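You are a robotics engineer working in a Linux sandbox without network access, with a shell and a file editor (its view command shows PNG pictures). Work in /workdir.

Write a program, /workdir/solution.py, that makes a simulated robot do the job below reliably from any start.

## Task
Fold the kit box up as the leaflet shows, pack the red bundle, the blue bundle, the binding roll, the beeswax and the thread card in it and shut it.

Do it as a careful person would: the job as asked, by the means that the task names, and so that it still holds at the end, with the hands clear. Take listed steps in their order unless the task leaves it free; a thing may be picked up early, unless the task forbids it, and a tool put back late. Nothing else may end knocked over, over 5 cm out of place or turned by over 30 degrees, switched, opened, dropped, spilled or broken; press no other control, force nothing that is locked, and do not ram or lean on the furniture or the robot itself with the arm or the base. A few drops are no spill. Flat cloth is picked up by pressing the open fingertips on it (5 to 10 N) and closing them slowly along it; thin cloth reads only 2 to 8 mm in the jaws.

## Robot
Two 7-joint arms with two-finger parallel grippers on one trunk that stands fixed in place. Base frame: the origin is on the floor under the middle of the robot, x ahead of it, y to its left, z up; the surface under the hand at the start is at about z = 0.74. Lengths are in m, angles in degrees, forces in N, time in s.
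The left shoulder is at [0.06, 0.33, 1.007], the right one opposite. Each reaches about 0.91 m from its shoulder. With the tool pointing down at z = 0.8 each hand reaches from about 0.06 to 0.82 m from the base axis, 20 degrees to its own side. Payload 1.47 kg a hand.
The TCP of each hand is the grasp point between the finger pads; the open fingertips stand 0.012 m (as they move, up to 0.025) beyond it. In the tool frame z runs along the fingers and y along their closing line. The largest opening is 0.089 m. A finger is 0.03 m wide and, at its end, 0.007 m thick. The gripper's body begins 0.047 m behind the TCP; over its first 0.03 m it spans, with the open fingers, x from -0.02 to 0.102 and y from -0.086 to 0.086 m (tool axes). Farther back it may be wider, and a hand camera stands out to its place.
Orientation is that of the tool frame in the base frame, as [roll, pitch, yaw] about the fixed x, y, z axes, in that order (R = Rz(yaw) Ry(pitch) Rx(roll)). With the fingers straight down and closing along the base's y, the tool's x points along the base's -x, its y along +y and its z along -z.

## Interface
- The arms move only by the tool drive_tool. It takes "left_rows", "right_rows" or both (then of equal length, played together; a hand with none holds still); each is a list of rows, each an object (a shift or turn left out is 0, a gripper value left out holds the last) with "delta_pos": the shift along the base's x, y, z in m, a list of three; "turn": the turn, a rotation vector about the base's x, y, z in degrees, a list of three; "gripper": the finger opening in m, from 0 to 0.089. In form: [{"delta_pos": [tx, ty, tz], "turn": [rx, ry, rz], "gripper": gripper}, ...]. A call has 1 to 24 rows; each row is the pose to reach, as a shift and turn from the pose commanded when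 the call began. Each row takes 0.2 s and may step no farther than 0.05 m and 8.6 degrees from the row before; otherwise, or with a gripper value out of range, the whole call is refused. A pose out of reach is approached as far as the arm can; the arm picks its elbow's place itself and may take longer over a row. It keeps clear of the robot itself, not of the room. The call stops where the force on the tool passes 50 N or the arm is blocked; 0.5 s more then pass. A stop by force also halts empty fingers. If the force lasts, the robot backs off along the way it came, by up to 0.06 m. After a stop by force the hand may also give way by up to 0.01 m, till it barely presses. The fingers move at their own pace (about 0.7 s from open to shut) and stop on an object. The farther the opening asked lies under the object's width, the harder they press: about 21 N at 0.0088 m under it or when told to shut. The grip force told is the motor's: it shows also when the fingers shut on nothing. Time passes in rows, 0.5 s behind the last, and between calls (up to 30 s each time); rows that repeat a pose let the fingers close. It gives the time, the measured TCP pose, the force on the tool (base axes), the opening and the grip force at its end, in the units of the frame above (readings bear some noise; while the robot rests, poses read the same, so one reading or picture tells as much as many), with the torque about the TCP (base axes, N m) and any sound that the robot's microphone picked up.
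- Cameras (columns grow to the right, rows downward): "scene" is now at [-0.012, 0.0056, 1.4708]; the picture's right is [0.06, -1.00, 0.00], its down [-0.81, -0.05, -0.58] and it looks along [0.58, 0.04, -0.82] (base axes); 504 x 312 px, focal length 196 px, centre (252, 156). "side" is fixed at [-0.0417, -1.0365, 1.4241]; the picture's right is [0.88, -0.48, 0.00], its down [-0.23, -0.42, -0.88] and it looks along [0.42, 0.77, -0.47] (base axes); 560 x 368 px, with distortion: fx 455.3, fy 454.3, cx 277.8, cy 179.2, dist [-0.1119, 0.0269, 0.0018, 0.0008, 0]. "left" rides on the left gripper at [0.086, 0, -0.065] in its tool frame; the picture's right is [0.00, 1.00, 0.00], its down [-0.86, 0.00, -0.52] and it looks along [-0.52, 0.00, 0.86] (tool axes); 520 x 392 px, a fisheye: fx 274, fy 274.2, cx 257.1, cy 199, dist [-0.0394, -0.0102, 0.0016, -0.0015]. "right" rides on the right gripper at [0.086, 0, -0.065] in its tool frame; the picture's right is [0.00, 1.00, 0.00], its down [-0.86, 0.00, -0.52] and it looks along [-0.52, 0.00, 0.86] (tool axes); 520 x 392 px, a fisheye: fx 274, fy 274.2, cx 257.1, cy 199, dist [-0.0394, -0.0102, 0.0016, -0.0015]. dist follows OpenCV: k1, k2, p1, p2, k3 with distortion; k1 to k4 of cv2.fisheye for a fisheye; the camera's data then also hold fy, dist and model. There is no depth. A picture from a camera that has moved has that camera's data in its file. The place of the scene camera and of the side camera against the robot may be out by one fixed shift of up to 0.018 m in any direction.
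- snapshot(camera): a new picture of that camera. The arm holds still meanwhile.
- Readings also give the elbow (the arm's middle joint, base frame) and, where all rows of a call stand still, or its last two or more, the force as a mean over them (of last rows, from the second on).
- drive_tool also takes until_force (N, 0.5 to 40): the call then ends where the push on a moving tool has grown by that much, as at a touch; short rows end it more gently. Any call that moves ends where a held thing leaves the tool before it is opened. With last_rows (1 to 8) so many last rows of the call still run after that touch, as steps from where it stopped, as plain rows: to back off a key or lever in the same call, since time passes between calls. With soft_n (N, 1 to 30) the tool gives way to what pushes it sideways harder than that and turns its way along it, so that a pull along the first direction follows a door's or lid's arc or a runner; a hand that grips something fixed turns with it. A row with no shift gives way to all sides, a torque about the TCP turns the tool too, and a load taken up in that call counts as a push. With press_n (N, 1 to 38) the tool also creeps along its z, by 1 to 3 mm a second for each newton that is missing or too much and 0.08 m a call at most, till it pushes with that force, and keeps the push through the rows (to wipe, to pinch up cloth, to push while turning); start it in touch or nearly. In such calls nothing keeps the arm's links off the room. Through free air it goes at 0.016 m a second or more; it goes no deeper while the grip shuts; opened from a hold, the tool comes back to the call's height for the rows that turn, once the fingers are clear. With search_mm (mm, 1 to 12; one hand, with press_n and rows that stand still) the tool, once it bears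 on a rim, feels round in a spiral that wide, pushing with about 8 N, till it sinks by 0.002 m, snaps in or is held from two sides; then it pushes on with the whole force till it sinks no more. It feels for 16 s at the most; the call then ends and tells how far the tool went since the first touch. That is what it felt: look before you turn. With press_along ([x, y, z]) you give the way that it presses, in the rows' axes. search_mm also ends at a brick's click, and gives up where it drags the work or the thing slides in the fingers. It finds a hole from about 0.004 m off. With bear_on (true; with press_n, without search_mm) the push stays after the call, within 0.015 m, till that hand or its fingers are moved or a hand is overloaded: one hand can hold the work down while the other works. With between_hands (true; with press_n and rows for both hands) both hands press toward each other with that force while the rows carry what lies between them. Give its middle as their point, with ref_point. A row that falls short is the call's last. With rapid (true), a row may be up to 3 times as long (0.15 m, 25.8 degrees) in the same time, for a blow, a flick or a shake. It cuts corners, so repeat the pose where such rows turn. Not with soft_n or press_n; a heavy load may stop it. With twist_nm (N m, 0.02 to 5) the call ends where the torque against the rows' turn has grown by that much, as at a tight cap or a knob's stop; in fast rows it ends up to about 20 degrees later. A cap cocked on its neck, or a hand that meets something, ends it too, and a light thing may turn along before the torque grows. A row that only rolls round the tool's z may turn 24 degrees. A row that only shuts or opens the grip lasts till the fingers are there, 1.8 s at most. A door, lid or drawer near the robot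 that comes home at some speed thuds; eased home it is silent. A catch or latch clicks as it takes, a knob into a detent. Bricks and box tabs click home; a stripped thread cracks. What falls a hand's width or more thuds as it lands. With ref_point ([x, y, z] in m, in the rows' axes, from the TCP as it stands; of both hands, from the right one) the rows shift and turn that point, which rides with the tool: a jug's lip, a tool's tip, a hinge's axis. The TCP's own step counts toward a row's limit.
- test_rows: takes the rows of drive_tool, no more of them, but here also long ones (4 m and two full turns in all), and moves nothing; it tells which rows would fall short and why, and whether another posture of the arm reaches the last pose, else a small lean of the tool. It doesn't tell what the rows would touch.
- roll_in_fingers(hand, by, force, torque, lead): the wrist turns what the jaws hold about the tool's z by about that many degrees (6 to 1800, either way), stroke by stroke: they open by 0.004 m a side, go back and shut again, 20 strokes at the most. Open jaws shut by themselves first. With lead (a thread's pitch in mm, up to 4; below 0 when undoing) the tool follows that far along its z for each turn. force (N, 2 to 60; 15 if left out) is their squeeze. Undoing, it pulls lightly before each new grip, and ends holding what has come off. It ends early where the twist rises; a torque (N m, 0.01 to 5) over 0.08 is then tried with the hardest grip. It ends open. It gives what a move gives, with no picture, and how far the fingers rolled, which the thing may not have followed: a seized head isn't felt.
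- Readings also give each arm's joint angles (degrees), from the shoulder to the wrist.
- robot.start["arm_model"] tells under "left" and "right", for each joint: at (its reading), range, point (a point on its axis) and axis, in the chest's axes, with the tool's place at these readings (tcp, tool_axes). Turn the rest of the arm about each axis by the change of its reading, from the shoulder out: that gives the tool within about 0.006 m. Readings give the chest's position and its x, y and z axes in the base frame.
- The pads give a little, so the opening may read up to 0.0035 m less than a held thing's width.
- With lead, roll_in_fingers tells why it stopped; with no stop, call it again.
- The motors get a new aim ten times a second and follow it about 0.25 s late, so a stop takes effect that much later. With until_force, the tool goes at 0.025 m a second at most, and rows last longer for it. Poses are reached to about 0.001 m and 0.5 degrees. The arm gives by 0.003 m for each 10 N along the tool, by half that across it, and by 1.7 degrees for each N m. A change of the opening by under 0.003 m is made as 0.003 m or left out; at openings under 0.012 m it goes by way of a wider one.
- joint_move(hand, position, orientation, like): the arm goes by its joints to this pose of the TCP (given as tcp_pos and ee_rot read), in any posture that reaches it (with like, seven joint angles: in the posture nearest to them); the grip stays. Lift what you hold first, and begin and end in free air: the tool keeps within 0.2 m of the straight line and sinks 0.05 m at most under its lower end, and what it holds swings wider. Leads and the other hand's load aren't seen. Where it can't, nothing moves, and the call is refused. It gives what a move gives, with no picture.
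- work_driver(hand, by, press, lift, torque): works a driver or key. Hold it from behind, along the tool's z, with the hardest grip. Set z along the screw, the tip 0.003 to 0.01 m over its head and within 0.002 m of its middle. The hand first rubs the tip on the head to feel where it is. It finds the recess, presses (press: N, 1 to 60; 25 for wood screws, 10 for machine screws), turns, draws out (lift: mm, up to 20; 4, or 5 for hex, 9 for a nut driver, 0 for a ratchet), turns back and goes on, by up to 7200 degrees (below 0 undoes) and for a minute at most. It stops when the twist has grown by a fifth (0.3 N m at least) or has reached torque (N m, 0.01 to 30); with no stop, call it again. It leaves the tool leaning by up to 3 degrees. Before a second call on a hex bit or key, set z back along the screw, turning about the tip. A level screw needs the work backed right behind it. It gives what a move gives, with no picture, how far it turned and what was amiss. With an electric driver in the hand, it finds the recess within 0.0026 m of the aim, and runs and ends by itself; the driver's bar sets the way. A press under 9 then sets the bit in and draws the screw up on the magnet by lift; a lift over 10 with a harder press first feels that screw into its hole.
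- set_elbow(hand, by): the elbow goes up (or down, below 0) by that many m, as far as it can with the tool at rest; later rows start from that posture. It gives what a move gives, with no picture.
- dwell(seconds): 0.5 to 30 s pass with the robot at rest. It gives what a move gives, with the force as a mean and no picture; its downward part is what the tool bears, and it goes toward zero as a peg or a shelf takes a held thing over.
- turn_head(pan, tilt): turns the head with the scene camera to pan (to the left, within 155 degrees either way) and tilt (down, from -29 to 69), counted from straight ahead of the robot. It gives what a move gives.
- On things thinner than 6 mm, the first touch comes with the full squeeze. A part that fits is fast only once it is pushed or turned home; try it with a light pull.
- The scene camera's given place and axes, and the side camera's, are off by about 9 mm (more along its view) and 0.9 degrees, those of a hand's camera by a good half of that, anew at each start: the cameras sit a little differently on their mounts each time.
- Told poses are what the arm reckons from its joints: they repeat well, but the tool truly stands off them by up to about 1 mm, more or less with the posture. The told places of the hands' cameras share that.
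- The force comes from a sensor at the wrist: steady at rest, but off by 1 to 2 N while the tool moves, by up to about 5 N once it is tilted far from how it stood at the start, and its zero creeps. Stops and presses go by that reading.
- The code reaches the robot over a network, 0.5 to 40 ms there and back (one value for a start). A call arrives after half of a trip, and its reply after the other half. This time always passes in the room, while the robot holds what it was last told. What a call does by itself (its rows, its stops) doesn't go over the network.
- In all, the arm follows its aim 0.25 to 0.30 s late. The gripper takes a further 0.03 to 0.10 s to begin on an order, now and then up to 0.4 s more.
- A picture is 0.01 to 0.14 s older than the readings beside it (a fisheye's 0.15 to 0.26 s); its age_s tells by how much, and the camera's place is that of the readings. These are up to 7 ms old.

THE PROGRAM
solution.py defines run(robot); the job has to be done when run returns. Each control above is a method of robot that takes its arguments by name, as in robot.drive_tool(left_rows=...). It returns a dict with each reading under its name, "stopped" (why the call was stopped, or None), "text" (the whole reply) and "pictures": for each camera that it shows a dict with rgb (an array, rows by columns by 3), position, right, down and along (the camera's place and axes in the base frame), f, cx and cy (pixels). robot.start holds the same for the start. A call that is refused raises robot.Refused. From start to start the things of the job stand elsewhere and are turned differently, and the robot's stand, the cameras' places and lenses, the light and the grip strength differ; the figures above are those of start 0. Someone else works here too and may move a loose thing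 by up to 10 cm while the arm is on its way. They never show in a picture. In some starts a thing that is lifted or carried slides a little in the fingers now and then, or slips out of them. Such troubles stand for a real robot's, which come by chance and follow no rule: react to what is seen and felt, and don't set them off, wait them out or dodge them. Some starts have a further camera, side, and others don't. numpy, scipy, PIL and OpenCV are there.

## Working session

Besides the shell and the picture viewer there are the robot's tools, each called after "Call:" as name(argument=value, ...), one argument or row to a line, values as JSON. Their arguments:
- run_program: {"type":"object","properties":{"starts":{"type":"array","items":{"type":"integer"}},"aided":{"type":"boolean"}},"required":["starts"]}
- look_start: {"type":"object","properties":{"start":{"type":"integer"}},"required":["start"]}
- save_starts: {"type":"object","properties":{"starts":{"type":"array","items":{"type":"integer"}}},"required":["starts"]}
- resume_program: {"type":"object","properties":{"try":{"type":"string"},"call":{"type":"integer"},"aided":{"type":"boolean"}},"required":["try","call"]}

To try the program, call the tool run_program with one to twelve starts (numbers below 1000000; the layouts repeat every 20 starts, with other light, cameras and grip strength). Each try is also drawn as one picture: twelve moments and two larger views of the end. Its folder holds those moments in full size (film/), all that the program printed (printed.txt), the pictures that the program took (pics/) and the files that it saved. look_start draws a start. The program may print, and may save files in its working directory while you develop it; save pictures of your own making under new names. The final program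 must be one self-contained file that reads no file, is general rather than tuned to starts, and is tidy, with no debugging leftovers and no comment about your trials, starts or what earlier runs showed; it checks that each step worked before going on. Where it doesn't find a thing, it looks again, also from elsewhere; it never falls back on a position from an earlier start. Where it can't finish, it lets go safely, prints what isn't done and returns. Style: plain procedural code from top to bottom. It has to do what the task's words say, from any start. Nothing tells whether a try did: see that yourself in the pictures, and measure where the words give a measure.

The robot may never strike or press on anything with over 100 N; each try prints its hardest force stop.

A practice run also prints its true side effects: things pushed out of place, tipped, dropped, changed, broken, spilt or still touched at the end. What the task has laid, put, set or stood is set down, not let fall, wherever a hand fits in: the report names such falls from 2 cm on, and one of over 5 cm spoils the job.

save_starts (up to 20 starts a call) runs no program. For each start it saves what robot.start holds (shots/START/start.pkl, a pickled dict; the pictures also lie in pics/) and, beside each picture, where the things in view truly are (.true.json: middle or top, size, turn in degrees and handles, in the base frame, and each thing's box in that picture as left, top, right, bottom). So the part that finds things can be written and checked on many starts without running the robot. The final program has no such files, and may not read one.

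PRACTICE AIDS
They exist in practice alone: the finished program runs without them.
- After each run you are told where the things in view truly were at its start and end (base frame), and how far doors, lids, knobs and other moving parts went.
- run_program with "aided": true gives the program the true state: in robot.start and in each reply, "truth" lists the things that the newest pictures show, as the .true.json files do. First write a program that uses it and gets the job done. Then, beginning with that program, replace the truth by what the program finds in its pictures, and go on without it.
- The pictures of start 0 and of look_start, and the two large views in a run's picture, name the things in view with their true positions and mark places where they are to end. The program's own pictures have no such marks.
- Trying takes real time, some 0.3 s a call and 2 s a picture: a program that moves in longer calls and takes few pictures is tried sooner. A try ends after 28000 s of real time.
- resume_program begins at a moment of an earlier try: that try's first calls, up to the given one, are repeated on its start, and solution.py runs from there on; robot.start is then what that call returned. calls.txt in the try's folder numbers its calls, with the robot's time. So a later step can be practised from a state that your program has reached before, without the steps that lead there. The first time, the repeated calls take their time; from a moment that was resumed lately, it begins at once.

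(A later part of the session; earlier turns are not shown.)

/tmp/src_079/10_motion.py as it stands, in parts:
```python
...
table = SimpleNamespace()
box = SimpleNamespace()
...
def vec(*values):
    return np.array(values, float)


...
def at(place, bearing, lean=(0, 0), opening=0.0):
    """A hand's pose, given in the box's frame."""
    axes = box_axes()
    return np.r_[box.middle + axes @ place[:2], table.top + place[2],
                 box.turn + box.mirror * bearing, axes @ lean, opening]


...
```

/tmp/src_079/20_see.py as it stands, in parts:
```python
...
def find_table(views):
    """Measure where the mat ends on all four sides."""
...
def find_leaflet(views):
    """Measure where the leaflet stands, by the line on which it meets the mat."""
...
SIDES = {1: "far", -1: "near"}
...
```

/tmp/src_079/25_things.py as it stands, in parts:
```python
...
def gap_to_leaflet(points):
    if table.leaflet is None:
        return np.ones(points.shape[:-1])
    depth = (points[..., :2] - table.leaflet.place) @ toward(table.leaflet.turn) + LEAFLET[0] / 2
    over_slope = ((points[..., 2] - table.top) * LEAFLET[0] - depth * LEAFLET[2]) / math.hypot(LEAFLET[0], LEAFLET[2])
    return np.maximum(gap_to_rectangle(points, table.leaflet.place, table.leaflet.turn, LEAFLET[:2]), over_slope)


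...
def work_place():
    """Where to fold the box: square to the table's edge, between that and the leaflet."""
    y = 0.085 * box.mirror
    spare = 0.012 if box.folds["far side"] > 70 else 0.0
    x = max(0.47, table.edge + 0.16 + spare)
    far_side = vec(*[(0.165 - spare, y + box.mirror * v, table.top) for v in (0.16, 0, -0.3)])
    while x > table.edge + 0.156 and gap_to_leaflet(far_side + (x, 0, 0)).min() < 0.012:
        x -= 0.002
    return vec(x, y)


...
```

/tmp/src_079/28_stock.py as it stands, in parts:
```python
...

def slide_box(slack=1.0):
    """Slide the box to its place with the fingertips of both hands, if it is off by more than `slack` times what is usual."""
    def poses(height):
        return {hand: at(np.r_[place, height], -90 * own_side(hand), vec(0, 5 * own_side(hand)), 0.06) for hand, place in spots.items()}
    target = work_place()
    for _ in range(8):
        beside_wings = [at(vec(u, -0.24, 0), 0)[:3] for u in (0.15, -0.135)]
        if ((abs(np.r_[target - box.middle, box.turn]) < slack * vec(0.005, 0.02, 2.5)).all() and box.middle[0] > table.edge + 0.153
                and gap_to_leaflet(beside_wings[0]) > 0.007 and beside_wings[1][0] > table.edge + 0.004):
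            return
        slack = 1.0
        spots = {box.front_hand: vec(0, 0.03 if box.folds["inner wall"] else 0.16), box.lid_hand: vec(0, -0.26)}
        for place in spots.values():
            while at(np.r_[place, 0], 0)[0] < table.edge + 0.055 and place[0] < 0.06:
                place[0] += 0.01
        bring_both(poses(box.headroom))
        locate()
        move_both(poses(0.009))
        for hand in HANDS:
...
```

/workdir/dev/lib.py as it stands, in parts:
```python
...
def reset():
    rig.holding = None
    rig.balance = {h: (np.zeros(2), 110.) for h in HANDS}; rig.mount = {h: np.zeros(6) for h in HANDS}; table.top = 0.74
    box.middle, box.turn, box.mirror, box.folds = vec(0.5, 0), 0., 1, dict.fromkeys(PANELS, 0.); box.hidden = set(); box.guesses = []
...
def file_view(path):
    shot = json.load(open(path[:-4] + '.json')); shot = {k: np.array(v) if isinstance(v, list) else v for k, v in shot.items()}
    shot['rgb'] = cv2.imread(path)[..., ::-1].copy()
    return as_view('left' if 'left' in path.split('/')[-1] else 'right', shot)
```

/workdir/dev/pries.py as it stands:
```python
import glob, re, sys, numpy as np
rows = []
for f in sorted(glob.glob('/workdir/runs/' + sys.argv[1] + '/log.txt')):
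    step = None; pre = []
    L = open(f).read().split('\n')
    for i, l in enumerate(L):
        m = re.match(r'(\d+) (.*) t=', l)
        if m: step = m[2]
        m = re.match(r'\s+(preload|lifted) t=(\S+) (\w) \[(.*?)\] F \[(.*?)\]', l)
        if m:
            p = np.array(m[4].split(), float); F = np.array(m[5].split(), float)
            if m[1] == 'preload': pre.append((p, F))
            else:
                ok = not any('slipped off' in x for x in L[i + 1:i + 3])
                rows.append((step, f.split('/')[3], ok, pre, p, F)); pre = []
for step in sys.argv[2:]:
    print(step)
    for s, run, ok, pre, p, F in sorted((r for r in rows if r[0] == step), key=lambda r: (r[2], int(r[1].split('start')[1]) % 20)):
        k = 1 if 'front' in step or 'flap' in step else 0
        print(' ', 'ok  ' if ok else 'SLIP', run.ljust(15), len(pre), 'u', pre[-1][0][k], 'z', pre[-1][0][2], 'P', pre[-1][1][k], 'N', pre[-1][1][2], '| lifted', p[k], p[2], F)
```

```bash
cd /workdir && python3 - <<'EOF'
def edit(p, *pairs):
    s=open(p).read()
    for old,new in pairs:
        assert s.count(old)==1, old; s=s.replace(old,new)
    open(p,'w').write(s)
edit('dev/src/25_things.py', ("""    spare = 0.012 if box.folds["far side"] > 70 else 0.0
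    x = max(0.47, table.edge + 0.16 + spare)
    far_side = vec(*[(0.165 - spare, y + box.mirror * v, table.top) for v in (0.16, 0, -0.3)])
""", """    far_up, near_up = (box.folds[word + " side"] > 70 for word in SIDES.values())
    x = max(0.47, table.edge + (0.172 if far_up else 0.16))
    far_side = vec(*[(0.153 if far_up and not near_up else 0.165, y + box.mirror * v, table.top) for v in (0.16, 0, -0.3)])
"""))
edit('dev/src/28_stock.py', ("""def slide_box(slack=1.0):
""", """def room_to_fold():
    \"\"\"Whether the fingertips find room on the table beside the near side and, once the front wall stands, beside the wings.\"\"\"
    far, near = (at(vec(u, -0.24, 0), 0)[:3] for u in (0.168, -0.139))
    return box.middle[0] > table.edge + 0.153 and (not box.settled or gap_to_leaflet(far) > 0 and near[0] > table.edge)


def slide_box(slack=1.0):
"""), ("""        beside_wings = [at(vec(u, -0.24, 0), 0)[:3] for u in (0.15, -0.135)]
        if ((abs(np.r_[target - box.middle, box.turn]) < slack * vec(0.005, 0.02, 2.5)).all() and box.middle[0] > table.edge + 0.153
                and gap_to_leaflet(beside_wings[0]) > 0.007 and beside_wings[1][0] > table.edge + 0.004):
            return
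""", """        if (abs(np.r_[target - box.middle, box.turn]) < slack * vec(0.005, 0.02, 2.5)).all() and room_to_fold():
            return
"""))
EOF
cat > /tmp/room.py <<'EOF'
exec(open('/workdir/dev/lib.py').read())
import os
for d in sorted(glob.glob('/workdir/runs/0[78]*'), key=lambda d: int(d.split('start')[-1]) % 20):
    s = int(d.split('start')[-1]); reset()
    if len(glob.glob(d + '/pics/*.png')) < 100 or s % 20 not in (7, 16, 8, 4, 14, 0, 9, 17, 13): continue
    fs = sorted((p for p in glob.glob(d + '/pics/*.png') if not os.path.basename(p).startswith('000') and 'scene' not in p), key=lambda p: int(os.path.basename(p).split('_')[0]))[:4]
    views = [file_view(f) for f in fs]; table.leaflet = None; find_table(views); find_leaflet(views); out = []
    for f in ((0, 0), (84, 0), (84, 84)):
        box.folds['far side'], box.folds['near side'] = f; box.middle = work_place()
        out.append(f"x-edge {box.middle[0] - table.edge:.3f} gap {gap_to_leaflet(at(vec(0, -0.24, 0), 0)[:3]):.3f}")
    print(s % 20, s, f'edge {table.edge:.3f}', ' | '.join(out))
EOF
python3 /tmp/room.py
```

```text
0 2000 edge 0.276 x-edge 0.194 gap 0.206 | x-edge 0.194 gap 0.206 | x-edge 0.194 gap 0.206
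0 1000 edge 0.284 x-edge 0.186 gap 0.192 | x-edge 0.186 gap 0.192 | x-edge 0.186 gap 0.192
4 304 edge 0.240 x-edge 0.194 gap 0.274 | x-edge 0.206 gap 0.265 | x-edge 0.194 gap 0.274
4 2004 edge 0.240 x-edge 0.194 gap 0.275 | x-edge 0.206 gap 0.266 | x-edge 0.194 gap 0.275
4 1004 edge 0.244 x-edge 0.186 gap 0.275 | x-edge 0.198 gap 0.266 | x-edge 0.186 gap 0.275
7 3007 edge 0.344 x-edge 0.156 gap 0.158 | x-edge 0.156 gap 0.158 | x-edge 0.156 gap 0.158
7 1007 edge 0.328 x-edge 0.160 gap 0.187 | x-edge 0.172 gap 0.175 | x-edge 0.168 gap 0.179
7 2007 edge 0.320 x-edge 0.160 gap 0.187 | x-edge 0.172 gap 0.175 | x-edge 0.168 gap 0.179
7 307 edge 0.320 x-edge 0.156 gap 0.183 | x-edge 0.168 gap 0.171 | x-edge 0.156 gap 0.183
8 2008 edge 0.380 x-edge 0.160 gap 0.198 | x-edge 0.172 gap 0.186 | x-edge 0.172 gap 0.186
8 1008 edge 0.368 x-edge 0.160 gap 0.203 | x-edge 0.172 gap 0.191 | x-edge 0.172 gap 0.191
9 1009 edge 0.292 x-edge 0.178 gap 0.248 | x-edge 0.178 gap 0.248 | x-edge 0.178 gap 0.248
9 3029 edge 0.280 x-edge 0.190 gap 0.242 | x-edge 0.190 gap 0.242 | x-edge 0.190 gap 0.242
13 313 edge 0.372 x-edge 0.160 gap 0.311 | x-edge 0.172 gap 0.300 | x-edge 0.172 gap 0.300
13 1113 edge 0.380 x-edge 0.160 gap 0.312 | x-edge 0.172 gap 0.300 | x-edge 0.172 gap 0.300
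13 2013 edge 0.372 x-edge 0.160 gap 0.327 | x-edge 0.172 gap 0.316 | x-edge 0.172 gap 0.316
14 1114 edge 0.328 x-edge 0.160 gap 0.234 | x-edge 0.172 gap 0.222 | x-edge 0.172 gap 0.222
14 2014 edge 0.328 x-edge 0.160 gap 0.229 | x-edge 0.172 gap 0.217 | x-edge 0.172 gap 0.217
16 316 edge 0.248 x-edge 0.156 gap 0.176 | x-edge 0.164 gap 0.168 | x-edge 0.156 gap 0.176
16 1116 edge 0.244 x-edge 0.156 gap 0.176 | x-edge 0.164 gap 0.168 | x-edge 0.156 gap 0.176
17 317 edge 0.320 x-edge 0.160 gap 0.304 | x-edge 0.172 gap 0.293 | x-edge 0.172 gap 0.293
17 2017 edge 0.320 x-edge 0.160 gap 0.297 | x-edge 0.172 gap 0.286 | x-edge 0.172 gap 0.286
17 1117 edge 0.332 x-edge 0.160 gap 0.296 | x-edge 0.172 gap 0.285 | x-edge 0.172 gap 0.285
17 2017 edge 0.320 x-edge 0.160 gap 0.299 | x-edge 0.172 gap 0.288 | x-edge 0.172 gap 0.288
```

```bash
cd /workdir && python3 - <<'EOF'
def edit(p, *pairs):
    s=open(p).read()
    for old,new in pairs:
        assert s.count(old)==1, old; s=s.replace(old,new)
    open(p,'w').write(s)
edit('dev/src/28_stock.py', ("""    \"\"\"Whether the fingertips find room on the table beside the near side and, once the front wall stands, beside the wings.\"\"\"
    far, near = (at(vec(u, -0.24, 0), 0)[:3] for u in (0.168, -0.139))
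    return box.middle[0] > table.edge + 0.153 and (not box.settled or gap_to_leaflet(far) > 0 and near[0] > table.edge)
""", """    \"\"\"Whether the fingertips find room on the table beside the near side or, once the front wall stands, beside the wings.\"\"\"
    if not box.settled:
        return box.middle[0] > table.edge + 0.153
    far, near = (at(vec(u, -0.24, 0), 0)[:3] for u in (0.168, -0.139))
    return near[0] > table.edge and (box.folds["far wing"] > 70 or gap_to_leaflet(far) > 0)
"""), ("""    for _ in range(8):
        if (abs(np.r_[target - box.middle, box.turn]) < slack * vec(0.005, 0.02, 2.5)).all() and room_to_fold():
""", """    for slides in range(8):
        if (abs(np.r_[target - box.middle, box.turn]) < slack * vec(0.005, 0.02, 2.5)).all() and (room_to_fold() or slides > 3):
"""))
EOF
bash dev/build.sh; grep -n "settled" dev/src/*.py | cut -c1-160
```

```text
dev/src/28_stock.py:79:                 if angle and name not in box.settled and not (name.endswith(" ear") and angle > 75)]
dev/src/28_stock.py:112:    if not box.settled:
dev/src/30_fold.py:186:    if "wall top" in box.settled:
dev/src/30_fold.py:215:    box.settled.update(locked)
dev/src/30_fold.py:337:        box.settled.update(set(PANELS) - {"back wall", "lid"})
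dev/src/50_run.py:19:    box.guesses, box.settled = [], set()
dev/src/80_dev.py:51:        box.settled = box.hidden | {'front wall', 'far side', 'near side'}; box.folds.update(dict.fromkeys(('front wall', 'far side', 'near
```

Call:
run_program(
  starts=[3007,3016,3036,3027],
  aided=true,
)

```text
start 3007: the program ran to its end; ended at 1245 s after 856 calls; force stops 0; side effects: none; picture: runs/091_start3007/film.png
truly, at the start (base frame, m): kit box middle [0.529, 0.083, 0.741], turned 175.0 degrees; red bundle middle [0.501, 0.399, 0.749], turned -146.0 degrees; kit box inside top [0.529, 0.082, 0.743], turned 175.0 degrees; blue bundle middle [0.635, 0.437, 0.749], turned 118.0 degrees; binding roll middle [0.395, -0.362, 0.75], turned 82.0 degrees; beeswax middle [0.474, -0.441, 0.749], turned 81.0 degrees; thread card middle [0.532, -0.327, 0.748], turned 94.0 degrees; kit box right front ear middle [0.425, 0.215, 0.741], turned to -0.0 degrees (shut 90.0, open 0.0); kit box right side middle [0.414, 0.093, 0.741], turned to 0.0 degrees (shut 90.0, open 0.0); kit box front wall middle [0.54, 0.204, 0.741], turned to -0.0 degrees (shut 90.0, open 0.0); kit box wall top middle [0.542, 0.231, 0.741], turned to -0.0 degrees (shut 90.0, open 0.0); kit box right lid wing middle [0.403, -0.146, 0.741], turned to 0.0 degrees (shut 90.0, open 0.0); kit box inner wall middle [0.545, 0.258, 0.741], turned to 0.0 degrees (shut 90.0, open 0.0); kit box lid flap middle [0.499, -0.263, 0.741], turned to 0.0 degrees (shut 90.0, open 0.0); kit box lid middle [0.509, -0.152, 0.741], turned to 0.0 degrees (shut 90.0, open 0.0); kit box right back ear middle [0.404, -0.026, 0.741], turned to 0.0 degrees (shut 90.0, open 0.0)
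truly, at the end (base frame, m): kit box middle [0.497, 0.09, 0.741], turned -179.0 degrees; red bundle middle [0.541, 0.044, 0.752], turned 91.0 degrees; kit box inside top [0.497, 0.088, 0.743], turned -179.0 degrees; blue bundle middle [0.47, 0.081, 0.752], turned -179.0 degrees; binding roll middle [0.458, 0.026, 0.753], turned 172.0 degrees; beeswax middle [0.456, 0.14, 0.752], turned 151.0 degrees; thread card middle [0.541, 0.129, 0.751], turned -179.0 degrees; kit box lid middle [0.497, 0.083, 0.79], turned to 92.2 degrees (shut 90.0, open 0.0); kit box wall top middle [0.496, 0.183, 0.79], turned to 86.6 degrees (shut 90.0, open 0.0); kit box left lid wing middle [0.585, 0.087, 0.771], turned to 87.7 degrees (shut 90.0, open 0.0); kit box left side middle [0.589, 0.091, 0.766], turned to 89.2 degrees (shut 90.0, open 0.0); kit box lid flap middle [0.496, 0.175, 0.77], turned to 87.5 degrees (shut 90.0, open 0.0); kit box left back ear middle [0.563, -0.003, 0.766], turned to 89.5 degrees (shut 90.0, open 0.0); kit box left front ear middle [0.559, 0.184, 0.766], turned to 89.6 degrees (shut 90.0, open 0.0); kit box inner wall middle [0.496, 0.179, 0.766], turned to 92.5 degrees (shut 90.0, open 0.0); kit box back wall middle [0.498, -0.008, 0.766], turned to 87.7 degrees (shut 90.0, open 0.0)
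truly, parts that move: kit box right front ear turns from 90 (shut) to 0 (open) degrees: -0 at the start, -20.7 to 154.2 on the way, 89.6 at the end; kit box right side turns from 90 (shut) to 0 (open) degrees: 0 at the start, 0 to 143.5 on the way, 89.2 at the end; kit box front wall turns from 90 (shut) to 0 (open) degrees: -0 at the start, -0 to 90.6 on the way, 89.4 at the end; kit box wall top turns from 90 (shut) to 0 (open) degrees: -0 at the start, -0.1 to 88.1 on the way, 86.6 at the end; kit box right lid wing turns from 90 (shut) to 0 (open) degrees: 0 at the start, 0 to 149.7 on the way, 88.6 at the end; kit box inner wall turns from 90 (shut) to 0 (open) degrees: 0 at the start, 0 to 124.1 on the way, 92.5 at the end; kit box lid flap turns from 90 (shut) to 0 (open) degrees: 0 at the start, 0 to 123.3 on the way, 87.5 at the end; kit box lid turns from 90 (shut) to 0 (open) degrees: 0 at the start, -3 to 92.2 on the way, 92.2 at the end

start 3016: the program ran to its end; ended at 982 s after 642 calls; force stops 0; side effects: none; picture: runs/091_start3016/film.png
truly, at the start (base frame, m): kit box middle [0.35, 0.05, 0.741], turned -174.0 degrees; red bundle middle [0.464, 0.353, 0.749], turned 133.0 degrees; kit box inside top [0.35, 0.048, 0.743], turned -174.0 degrees; blue bundle middle [0.674, 0.315, 0.749], turned -120.0 degrees; binding roll middle [0.287, -0.365, 0.75], turned -51.0 degrees; beeswax middle [0.527, -0.44, 0.749], turned -117.0 degrees; thread card middle [0.403, -0.452, 0.748], turned 108.0 degrees; kit box left front ear middle [0.453, 0.183, 0.741], turned to -0.0 degrees (shut 90.0, open 0.0); kit box leaflet middle [0.679, -0.078, 0.873], turned -91.0 degrees; kit box left lid wing middle [0.479, -0.178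, 0.741], turned to 0.0 degrees (shut 90.0, open 0.0); kit box left side middle [0.465, 0.061, 0.741], turned to 0.0 degrees (shut 90.0, open 0.0); kit box front wall middle [0.338, 0.17, 0.741], turned to -0.0 degrees (shut 90.0, open 0.0); kit box wall top middle [0.336, 0.197, 0.741], turned to -0.0 degrees (shut 90.0, open 0.0); kit box inner wall middle [0.333, 0.224, 0.741], turned to 0.0 degrees (shut 90.0, open 0.0); kit box lid flap middle [0.384, -0.296, 0.741], turned to 0.0 degrees (shut 90.0, open 0.0); kit box lid middle [0.373, -0.185, 0.741], turned to 0.0 degrees (shut 90.0, open 0.0)
truly, at the end (base frame, m): kit box middle [0.405, 0.089, 0.741], turned -178.0 degrees; red bundle middle [0.45, 0.049, 0.752], turned 92.0 degrees; kit box inside top [0.405, 0.087, 0.743], turned -178.0 degrees; blue bundle middle [0.373, 0.081, 0.752], turned -177.0 degrees; binding roll middle [0.366, 0.027, 0.753], turned 45.0 degrees; beeswax middle [0.361, 0.141, 0.752], turned -28.0 degrees; thread card middle [0.445, 0.134, 0.751], turned -178.0 degrees; kit box lid middle [0.405, 0.083, 0.79], turned to 92.0 degrees (shut 90.0, open 0.0); kit box wall top middle [0.401, 0.183, 0.79], turned to 87.1 degrees (shut 90.0, open 0.0); kit box left lid wing middle [0.493, 0.09, 0.771], turned to 87.7 degrees (shut 90.0, open 0.0); kit box left side middle [0.497, 0.093, 0.766], turned to 89.2 degrees (shut 90.0, open 0.0); kit box lid flap middle [0.401, 0.175, 0.77], turned to 87.7 degrees (shut 90.0, open 0.0); kit box left back ear middle [0.474, -0.001, 0.766], turned to 89.9 degrees (shut 90.0, open 0.0); kit box left front ear middle [0.464, 0.185, 0.766], turned to 89.6 degrees (shut 90.0, open 0.0); kit box inner wall middle [0.401, 0.179, 0.766], turned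 to 92.0 degrees (shut 90.0, open 0.0); kit box back wall middle [0.409, -0.008, 0.766], turned to 87.9 degrees (shut 90.0, open 0.0)
truly, parts that move: kit box left front ear turns from 90 (shut) to 0 (open) degrees: -0 at the start, -11.2 to 152.4 on the way, 89.6 at the end; kit box left lid wing turns from 90 (shut) to 0 (open) degrees: 0 at the start, 0 to 147.4 on the way, 87.7 at the end; kit box left side turns from 90 (shut) to 0 (open) degrees: 0 at the start, 0 to 139.9 on the way, 89.2 at the end; kit box front wall turns from 90 (shut) to 0 (open) degrees: -0 at the start, -0 to 91.5 on the way, 89.4 at the end; kit box wall top turns from 90 (shut) to 0 (open) degrees: -0 at the start, -0.1 to 88.5 on the way, 87.1 at the end; kit box inner wall turns from 90 (shut) to 0 (open) degrees: 0 at the start, 0 to 124 on the way, 92 at the end; kit box lid flap turns from 90 (shut) to 0 (open) degrees: 0 at the start, 0 to 128.2 on the way, 87.7 at the end; kit box lid turns from 90 (shut) to 0 (open) degrees: 0 at the start, -3.4 to 92 on the way, 92 at the end

start 3036: the program ran to its end; ended at 1067 s after 696 calls; force stops 0; side effects: none; picture: runs/091_start3036/film.png
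truly, at the start (base frame, m): kit box middle [0.35, 0.05, 0.741], turned -174.0 degrees; red bundle middle [0.464, 0.353, 0.749], turned 133.0 degrees; kit box inside top [0.35, 0.048, 0.743], turned -174.0 degrees; blue bundle middle [0.674, 0.315, 0.749], turned -120.0 degrees; binding roll middle [0.287, -0.365, 0.75], turned -51.0 degrees; beeswax middle [0.527, -0.44, 0.749], turned -117.0 degrees; thread card middle [0.403, -0.452, 0.748], turned 108.0 degrees; kit box left front ear middle [0.453, 0.183, 0.741], turned to -0.0 degrees (shut 90.0, open 0.0); kit box left side middle [0.465, 0.061, 0.741], turned to 0.0 degrees (shut 90.0, open 0.0); kit box front wall middle [0.338, 0.17, 0.741], turned to -0.0 degrees (shut 90.0, open 0.0); kit box wall top middle [0.336, 0.197, 0.741], turned to -0.0 degrees (shut 90.0, open 0.0); kit box inner wall middle [0.333, 0.224, 0.741], turned to 0.0 degrees (shut 90.0, open 0.0); kit box left back ear middle [0.477, -0.059, 0.741], turned to 0.0 degrees (shut 90.0, open 0.0); kit box lid flap middle [0.384, -0.296, 0.741], turned to 0.0 degrees (shut 90.0, open 0.0); kit box lid middle [0.373, -0.185, 0.741], turned to 0.0 degrees (shut 90.0, open 0.0); kit box left lid wing middle [0.479, -0.178, 0.741], turned to 0.0 degrees (shut 90.0, open 0.0)
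truly, at the end (base frame, m): kit box middle [0.398, 0.083, 0.741], turned -178.0 degrees; red bundle middle [0.444, 0.043, 0.752], turned 93.0 degrees; kit box inside top [0.398, 0.081, 0.743], turned -178.0 degrees; blue bundle middle [0.366, 0.076, 0.752], turned -177.0 degrees; binding roll middle [0.36, 0.016, 0.753], turned 41.0 degrees; beeswax middle [0.355, 0.132, 0.752], turned -27.0 degrees; thread card middle [0.438, 0.128, 0.751], turned -177.0 degrees; kit box lid middle [0.398, 0.076, 0.79], turned to 92.2 degrees (shut 90.0, open 0.0); kit box left lid wing middle [0.486, 0.082, 0.771], turned to 87.6 degrees (shut 90.0, open 0.0); kit box wall top middle [0.394, 0.176, 0.79], turned to 87.9 degrees (shut 90.0, open 0.0); kit box left side middle [0.49, 0.086, 0.766], turned to 89.1 degrees (shut 90.0, open 0.0); kit box lid flap middle [0.395, 0.168, 0.771], turned to 87.4 degrees (shut 90.0, open 0.0); kit box left back ear middle [0.466, -0.008, 0.766], turned to 89.5 degrees (shut 90.0, open 0.0); kit box left front ear middle [0.457, 0.179, 0.766], turned to 89.6 degrees (shut 90.0, open 0.0); kit box inner wall middle [0.394, 0.172, 0.766], turned to 91.2 degrees (shut 90.0, open 0.0); kit box back wall middle [0.402, -0.015, 0.766], turned to 87.4 degrees (shut 90.0, open 0.0)
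truly, parts that move: kit box left front ear turns from 90 (shut) to 0 (open) degrees: -0 at the start, -11.8 to 151.8 on the way, 89.6 at the end; kit box left side turns from 90 (shut) to 0 (open) degrees: 0 at the start, 0 to 140.1 on the way, 89.1 at the end; kit box front wall turns from 90 (shut) to 0 (open) degrees: -0 at the start, -0 to 91.2 on the way, 89.4 at the end; kit box wall top turns from 90 (shut) to 0 (open) degrees: -0 at the start, -0.1 to 88.9 on the way, 87.9 at the end; kit box inner wall turns from 90 (shut) to 0 (open) degrees: 0 at the start, 0 to 122.3 on the way, 91.2 at the end; kit box left back ear turns from 90 (shut) to 0 (open) degrees: 0 at the start, -11.7 to 151.7 on the way, 89.5 at the end; kit box lid flap turns from 90 (shut) to 0 (open) degrees: 0 at the start, 0 to 126.7 on the way, 87.4 at the end; kit box lid turns from 90 (shut) to 0 (open) degrees: 0 at the start, -2.8 to 92.2 on the way, 92.2 at the end

start 3027: the program ran to its end; ended at 981 s after 636 calls; force stops 0; side effects: none; picture: runs/091_start3027/film.png
truly, at the start (base frame, m): kit box middle [0.529, 0.083, 0.741], turned 175.0 degrees; red bundle middle [0.501, 0.399, 0.749], turned -146.0 degrees; kit box inside top [0.529, 0.082, 0.743], turned 175.0 degrees; blue bundle middle [0.635, 0.437, 0.749], turned 118.0 degrees; binding roll middle [0.395, -0.362, 0.75], turned 82.0 degrees; beeswax middle [0.474, -0.441, 0.749], turned 81.0 degrees; thread card middle [0.532, -0.327, 0.748], turned 94.0 degrees; kit box right lid wing middle [0.403, -0.146, 0.741], turned to 0.0 degrees (shut 90.0, open 0.0); kit box lid middle [0.509, -0.152, 0.741], turned to 0.0 degrees (shut 90.0, open 0.0); kit box right back ear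 middle [0.404, -0.026, 0.741], turned to 0.0 degrees (shut 90.0, open 0.0); kit box back wall middle [0.519, -0.037, 0.741], turned to -0.0 degrees (shut 90.0, open 0.0); kit box lid flap middle [0.499, -0.263, 0.741], turned to 0.0 degrees (shut 90.0, open 0.0); kit box left lid wing middle [0.614, -0.164, 0.741], turned to 0.0 degrees (shut 90.0, open 0.0); kit box left back ear middle [0.634, -0.046, 0.741], turned to 0.0 degrees (shut 90.0, open 0.0); kit box right front ear middle [0.425, 0.215, 0.741], turned to -0.0 degrees (shut 90.0, open 0.0); kit box right side middle [0.414, 0.093, 0.741], turned to 0.0 degrees (shut 90.0, open 0.0)
truly, at the end (base frame, m): kit box middle [0.492, 0.078, 0.741], turned -178.0 degrees; red bundle middle [0.536, 0.035, 0.752], turned 92.0 degrees; kit box inside top [0.492, 0.076, 0.743], turned -178.0 degrees; blue bundle middle [0.459, 0.07, 0.752], turned -178.0 degrees; binding roll middle [0.453, 0.014, 0.753], turned 173.0 degrees; beeswax middle [0.45, 0.129, 0.752], turned 152.0 degrees; thread card middle [0.533, 0.123, 0.751], turned -179.0 degrees; kit box lid middle [0.492, 0.071, 0.788], turned to 92.8 degrees (shut 90.0, open 0.0); kit box wall top middle [0.489, 0.172, 0.79], turned to 86.6 degrees (shut 90.0, open 0.0); kit box left lid wing middle [0.579, 0.077, 0.769], turned to 87.7 degrees (shut 90.0, open 0.0); kit box left side middle [0.583, 0.081, 0.766], turned to 89.3 degrees (shut 90.0, open 0.0); kit box lid flap middle [0.489, 0.164, 0.767], turned to 87.0 degrees (shut 90.0, open 0.0); kit box left front ear middle [0.551, 0.173, 0.766], turned to 89.6 degrees (shut 90.0, open 0.0); kit box left back ear middle [0.559, -0.013, 0.766], turned to 89.8 degrees (shut 90.0, open 0.0); kit box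 inner wall middle [0.489, 0.168, 0.766], turned to 92.5 degrees (shut 90.0, open 0.0); kit box front wall middle [0.489, 0.175, 0.766], turned to 89.4 degrees (shut 90.0, open 0.0)
truly, parts that move: kit box right lid wing turns from 90 (shut) to 0 (open) degrees: 0 at the start, 0 to 151.1 on the way, 89 at the end; kit box lid turns from 90 (shut) to 0 (open) degrees: 0 at the start, -3.1 to 92.8 on the way, 92.8 at the end; kit box right back ear turns from 90 (shut) to 0 (open) degrees: 0 at the start, -15.7 to 153.9 on the way, 89.8 at the end; kit box back wall turns from 90 (shut) to 0 (open) degrees: -0 at the start, -0.6 to 90.5 on the way, 88 at the end; kit box lid flap turns from 90 (shut) to 0 (open) degrees: 0 at the start, 0 to 124.1 on the way, 87 at the end; kit box left lid wing turns from 90 (shut) to 0 (open) degrees: 0 at the start, 0 to 146.5 on the way, 87.7 at the end; kit box left back ear turns from 90 (shut) to 0 (open) degrees: 0 at the start, -9.9 to 151.9 on the way, 89.8 at the end; kit box right front ear turns from 90 (shut) to 0 (open) degrees: -0 at the start, -15.7 to 155.7 on the way, 89.6 at the end
```

```bash
cd /workdir && python3 dev/final.py && cp solution.py dev/final_092.py && for r in 091_start3007 091_start3016 091_start3036 091_start3027; do echo == $r; grep -E "seated|LEAFLET|leaflet|^the |^pack|^shut|!!" runs/$r/log.txt | grep -v "left the tool" | cut -c1-150; done; sed -i 's/if m\[.k.\] in (2, 3, 7)/if m["k"] in (2, 7)/' /tmp/room.py; python3 dev/pries.py '09[01]*' 'the near side'; sed -n '/^2 the near side/,/^3 /p' runs/091_start3007/log.txt | cut -c1-125
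```

```text
unused globals set()
undefined set()
lines 1618 longest 148
== 091_start3007
   leaflet namespace(place=array([ 0.7704, -0.0754]), turn=-2.0) 0.324
the near side: the finger slipped off the near side
the near side: the finger slipped off the near side
   seated t=558.7 l [41.4 93.7 12.6] F [-0.2  0.1  0.1] 0.0304 
packing the red bundle: the red bundle slipped out of the fingers
packing the blue bundle: the blue bundle slipped out of the fingers
== 091_start3016
   leaflet namespace(place=array([ 0.6794, -0.0814]), turn=-2.0) 0.228
   seated t=414.3 l [42.1 94.7 16.7] F [ 0.5 -0.  -0.1] 0.0296 
== 091_start3036
   leaflet namespace(place=array([ 0.6774, -0.0814]), turn=-2.0) 0.236
   seated t=455.4 l [41.  92.8 17. ] F [-0.3 -0.1  0. ] 0.0297 
packing the red bundle: the fingers did not get hold of the red bundle
== 091_start3027
   leaflet namespace(place=array([ 0.7704, -0.0804]), turn=-2.0) 0.324
   seated t=418.1 l [41.8 93.6 12.5] F [ 0.2  0.5 -0.2] 0.0305 
the near side
  SLIP 090_start3007   5 u -136.4 z 0.1 P -16.3 N 5.2 | lifted -107.4 24.4 [ 0.1 -0.  -0.2]
  SLIP 091_start3007   5 u -136.6 z 0.2 P -15.9 N 3.2 | lifted -96.1 23.2 [ 0.2 -0.1 -0.3]
  SLIP 091_start3007   4 u -137.2 z 0.1 P -15.1 N 4.5 | lifted -110.7 23.5 [-0.4 -0.  -0. ]
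  ok   090_start3007   4 u -137.8 z -0.2 P -16.0 N 4.8 | lifted -135.6 18.7 [-15.7  -2.4   0.8]
  ok   091_start3007   6 u -136.3 z 0.2 P -16.4 N 3.8 | lifted -137.8 19.3 [-16.   -1.7   1. ]
  ok   091_start3027   4 u -138.5 z 0.6 P -14.5 N 4.0 | lifted -137.0 18.9 [-14.9  -2.3  -0.3]
  ok   090_start1111   5 u -137.5 z 0.4 P -16.1 N 3.8 | lifted -138.1 18.2 [-15.9  -0.7   0.1]
  ok   091_start3016   5 u -136.4 z 0.3 P -15.6 N 2.9 | lifted -138.0 19.6 [-15.4  -2.5   0.8]
  ok   091_start3036   5 u -137.5 z -0.6 P -15.6 N 3.0 | lifted -136.6 18.5 [-15.2  -2.6   0.9]
  ok   090_start2019   4 u -138.5 z -1.4 P -15.7 N 4.5 | lifted -135.5 17.8 [-15.7  -2.6   0.7]
2 the near side t=142.2 real=149
   fit#22 218/0 0.51px at [0.483 0.087] 1.2 err [-0.9 -0.1] 0.2  
   preload t=168.2 r [-143.5    4.6   -0. ] F [-4.7 -1.   6.9] 0.0 
   preload t=169.6 r [-142.1    4.6    0.2] F [-13.5  -4.2  10.8] 0.0 
   preload t=170.7 r [-139.5    4.4   -0. ] F [-13.   -1.2   2.9] 0.0 
   preload t=171.8 r [-136.9    4.     0.1] F [-13.9  -1.2   3.4] 0.0 
   preload t=173.0 r [-136.6    4.     0.2] F [-15.9  -2.2   3.2] 0.0 
   lifted t=175.1 r [-96.1   3.7  23.2] F [ 0.2 -0.1 -0.3] 0.0 
the near side: the finger slipped off the near side
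      at ['<lambda>:1631', 'fold_side:1237', 'fold_up:1226', 'pry_up:1193'] 175.1
   !! 178.0 stopped in row 3 (left hand): the held thing left the tool; the commanded pose is now the measured o []
   fit#26 379/0 0.26px at [0.489 0.086] 2.2 err [-0.3 -1.6] 0.2 fs=84(83) ffe=-1(-1) fbe=-2(-1) ns=3(0) 
   spot#26 red bundle 1.77 [0.501 0.399] err [0. 0.] 2 
   spot#26 blue bundle 1.66 [0.634 0.439] err [-1.  2.] 2 
   spot#26 binding roll 1.70 [ 0.396 -0.364] err [ 1. -2.] -7 
   spot#26 beeswax 1.70 [ 0.475 -0.445] err [ 1. -4.] 0 
   spot#26 thread card 1.85 [ 0.539 -0.376] err [1. 1.] 0 
   fit#30 654/1 0.49px at [0.487 0.087] 2.4 err [-1.7 -1.4] 0.4 fs=84(83) ffe=-1(-1) fbe=-1(-1) 
   fit#32 243/0 0.99px at [0.488 0.088] 2.3 err [-0.7 -0.5] 0.3  
   !! 225.5 stopped in row 2 (right hand): the held thing left the tool; the commanded pose is now the measured  []
   fit#34 269/0 0.49px at [0.492 0.085] 0.6 err [-0.2 -1.1] 0.6 fs=83(83) ffe=-1(-1) fbe=-2(-1) 
   fit#36 230/0 0.51px at [0.491 0.086] 0.5 err [-0.7 -0.4] 0.5  
   preload t=250.3 r [-143.7    4.9    0. ] F [-4.  -0.7  6.2] 0.0 
   preload t=251.4 r [-142.4    5.3    0.2] F [-12.3  -2.8   9.6] 0.0 
   preload t=252.6 r [-139.4    5.2    0.1] F [-12.5  -0.2   3.1] 0.0 
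   preload t=253.7 r [-137.2    4.9    0.1] F [-15.1  -1.6   4.5] 0.0 
   lifted t=255.8 r [-110.7    3.5   23.5] F [-0.4 -0.  -0. ] 0.0 
the near side: the finger slipped off the near side
      at ['<lambda>:1631', 'fold_side:1237', 'fold_up:1226', 'pry_up:1193'] 255.8
   !! 259.2 stopped in row 3 (left hand): the held thing left the tool; the commanded pose is now the measured o []
   fit#40 368/0 0.30px at [0.495 0.086] 1.6 err [-0.6 -1.1] 0.6 fs=84(83) ffe=-1(-1) fbe=-2(-1) ns=10(0) 
   spot#40 red bundle 1.78 [0.501 0.399] err [0. 0.] 2 
   spot#40 blue bundle 1.65 [0.633 0.44 ] err [-2.  3.] 2 
   spot#40 binding roll 1.69 [ 0.396 -0.364] err [ 1. -2.] -7 
   spot#40 beeswax 1.70 [ 0.475 -0.445] err [ 1. -4.] -6 
   spot#40 thread card 1.83 [ 0.539 -0.376] err [1. 1.] 0 
   fit#44 648/2 0.51px at [0.495 0.086] 1.8 err [-1.4 -0.8] 0.8 fs=84(83) ffe=-1(-1) fbe=-1(-1) ns=5(0) 
   fit#46 215/0 0.53px at [0.495 0.088] 1.7 err [-0.7  1. ] 0.7  
   preload t=315.2 r [-144.6    5.1   -0.1] F [-4.6 -0.4  5.9] 0.0 
   preload t=316.3 r [-143.8    5.     0.2] F [-13.6  -3.5  10.5] 0.0 
   preload t=317.5 r [-140.7    4.6    0.1] F [-12.1  -0.6   3. ] 0.0 
   preload t=318.6 r [-138.5    5.     0.1] F [-14.3  -1.6   4. ] 0.0 
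   preload t=319.8 r [-136.7    4.7    0.2] F [-14.4  -0.3   2.4] 0.0 
   preload t=320.9 r [-136.3    4.8    0.2] F [-16.4  -2.    3.8] 0.0 
   lifted t=323.1 r [-137.8    4.3   19.3] F [-16.   -1.7   1. ] 0.0 
   pried t=325.4 r [-105.     3.9   45.8] F [ 0.  -0.1 -0. ] 0.0 
   overfolded t=342.4 r [-60.8   5.   25. ] F [-4.9 -2.4  8.9] 0.0 
      true {'near front ear': -20.7, 'near back ear': -20.7, 'near side': 143.5} 
   fit#50 655/10 0.48px at [0.499 0.087] 2.8 err [-0.6 -1.6] -0.2 fs=85(83) ffe=-1(-1) fbe=-2(-1) ns=85(85) nfe=-9(-8) nbe=-9
3 the back ears t=359.5 real=384
```

```bash
cd /workdir && cmp solution.py dev/final_092.py && wc -l solution.py && sed -n 1,140p solution.py
```

```text
1618 solution.py
"""Fold the kit box from its flat blank, pack the five things in it and shut it.

The hands' cameras find the blank, the leaflet and the things, and measure each fold after it is made.
Every step is tried again after a setback; the steps themselves are listed in STEPS at the end.
"""
import math
import re
from itertools import product
from types import SimpleNamespace

import cv2
import numpy as np
from scipy.ndimage import map_coordinates
from scipy.optimize import least_squares
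from scipy.spatial.transform import Rotation

HANDS = ("left", "right")
SHOULDER = {"left": np.array([0.06, 0.33]), "right": np.array([0.06, -0.33])}
SHOULDER_HEIGHT = 1.007
OUTWARD = {"left": 1, "right": -1}
WIDE = 0.089            # largest opening of the fingers
FINGER = 0.007          # thickness of a fingertip
UP = np.array([0.0, 0.0, 1.0])

# What is known of the robot, the table and the box; filled in as the job goes on.
rig = SimpleNamespace()
table = SimpleNamespace()
box = SimpleNamespace()


class Setback(Exception):
    """A step did not turn out as it should."""


# ---------------------------------------------------------------- small maths

def vec(*values):
    return np.array(values, float)


def sin(degrees):
    return np.sin(np.radians(degrees))


def cos(degrees):
    return np.cos(np.radians(degrees))


def wrap(degrees, period=360.0):
    return (degrees + period / 2) % period - period / 2


def heading(direction):
    return math.degrees(math.atan2(direction[1], direction[0]))


def toward(degrees):
    return vec(cos(degrees), sin(degrees))


def turned(rotation_vector):
    return Rotation.from_rotvec(rotation_vector, degrees=True).as_matrix()


def turn_of(matrix):
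    return Rotation.from_matrix(matrix).as_rotvec(degrees=True)


# ---------------------------------------------------------------- moving the hands
# A hand's pose is seven numbers: the point midway between the fingertips' ends (x, y, z),
# the heading of its camera side, the lean of the hand's top toward x and y, and the opening.

def finger_reach(opening):
    """How far the fingertips stand beyond the TCP."""
    return math.sqrt(0.055 ** 2 - ((opening - 0.018) / 2) ** 2) - 0.0296


def tool_frame(pose):
    axes = turned([-pose[5], pose[4], 0]) @ turned([0, 0, pose[3]]) @ np.diag([1.0, -1.0, -1.0])
    return pose[:3] - axes[:, 2] * finger_reach(pose[6]), axes


def unwound(hand, pose):
    """The same pose with its heading counted within the wrist's range."""
    pose = np.array(pose, float)
    outward = heading(pose[:2] - SHOULDER[hand])
    pose[3] = outward + wrap(pose[3] - outward)
    return pose


def spare_reach(hand, pose):
    """How much farther the arm could stretch from this pose."""
    tcp, axes = tool_frame(pose)
    wrist = tcp - 0.247 * axes[:, 2] - np.r_[SHOULDER[hand], SHOULDER_HEIGHT]
    along = wrist @ axes[:, 2]
    return 0.638 - math.hypot(np.linalg.norm(wrist - along * axes[:, 2]) - 0.076, along)


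def within_reach(hand, pose):
    """The same pose, leaning toward the shoulder as far as the arm's length asks for."""
    pose = unwound(hand, pose)
    for _ in range(40):
        if spare_reach(hand, pose) >= 0:
            break
        pose[4:6] += toward(heading(SHOULDER[hand] - pose[:2]))
    return pose


def measured(hand):
    """The hand's pose by the latest readings."""
    axes = Rotation.from_euler("xyz", rig.reading[hand + "_ee_rot"], degrees=True).as_matrix()
    tilt = math.degrees(math.acos(min(1.0, -axes[2, 2])))
    lean = tilt * toward(heading(-axes[:, 2]))
    bearing = heading(turned([lean[1], -lean[0], 0]) @ axes[:, 0])
    opening = rig.goal[hand][6]
    tip = np.array(rig.reading[hand + "_tcp_pos"]) + axes[:, 2] * finger_reach(opening)
    return np.r_[tip, rig.goal[hand][3] + wrap(bearing - rig.goal[hand][3]), lean, opening]


def force(hand):
    """The force on the hand, less what it read when it was last free."""
    reading = rig.reading.get(hand + "_mean force", rig.reading[hand + "_force"])
    return np.array(reading) - rig.tare[hand]


def tare(hand):
    wait(0.5)
    rig.tare[hand] = rig.tare[hand] + force(hand)


def wait(seconds):
    rig.reading = rig.robot.dwell(seconds=seconds)


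def play(ways, again=3, **options):
    """Play a list of poses for one hand or both, one a row. Returns why it stopped short, or None."""
    count = max(map(len, ways.values()))
    ways = {hand: way + way[-1:] * (count - len(way)) for hand, way in ways.items()}
    for first in range(0, count, 24):
        rows = {}
```

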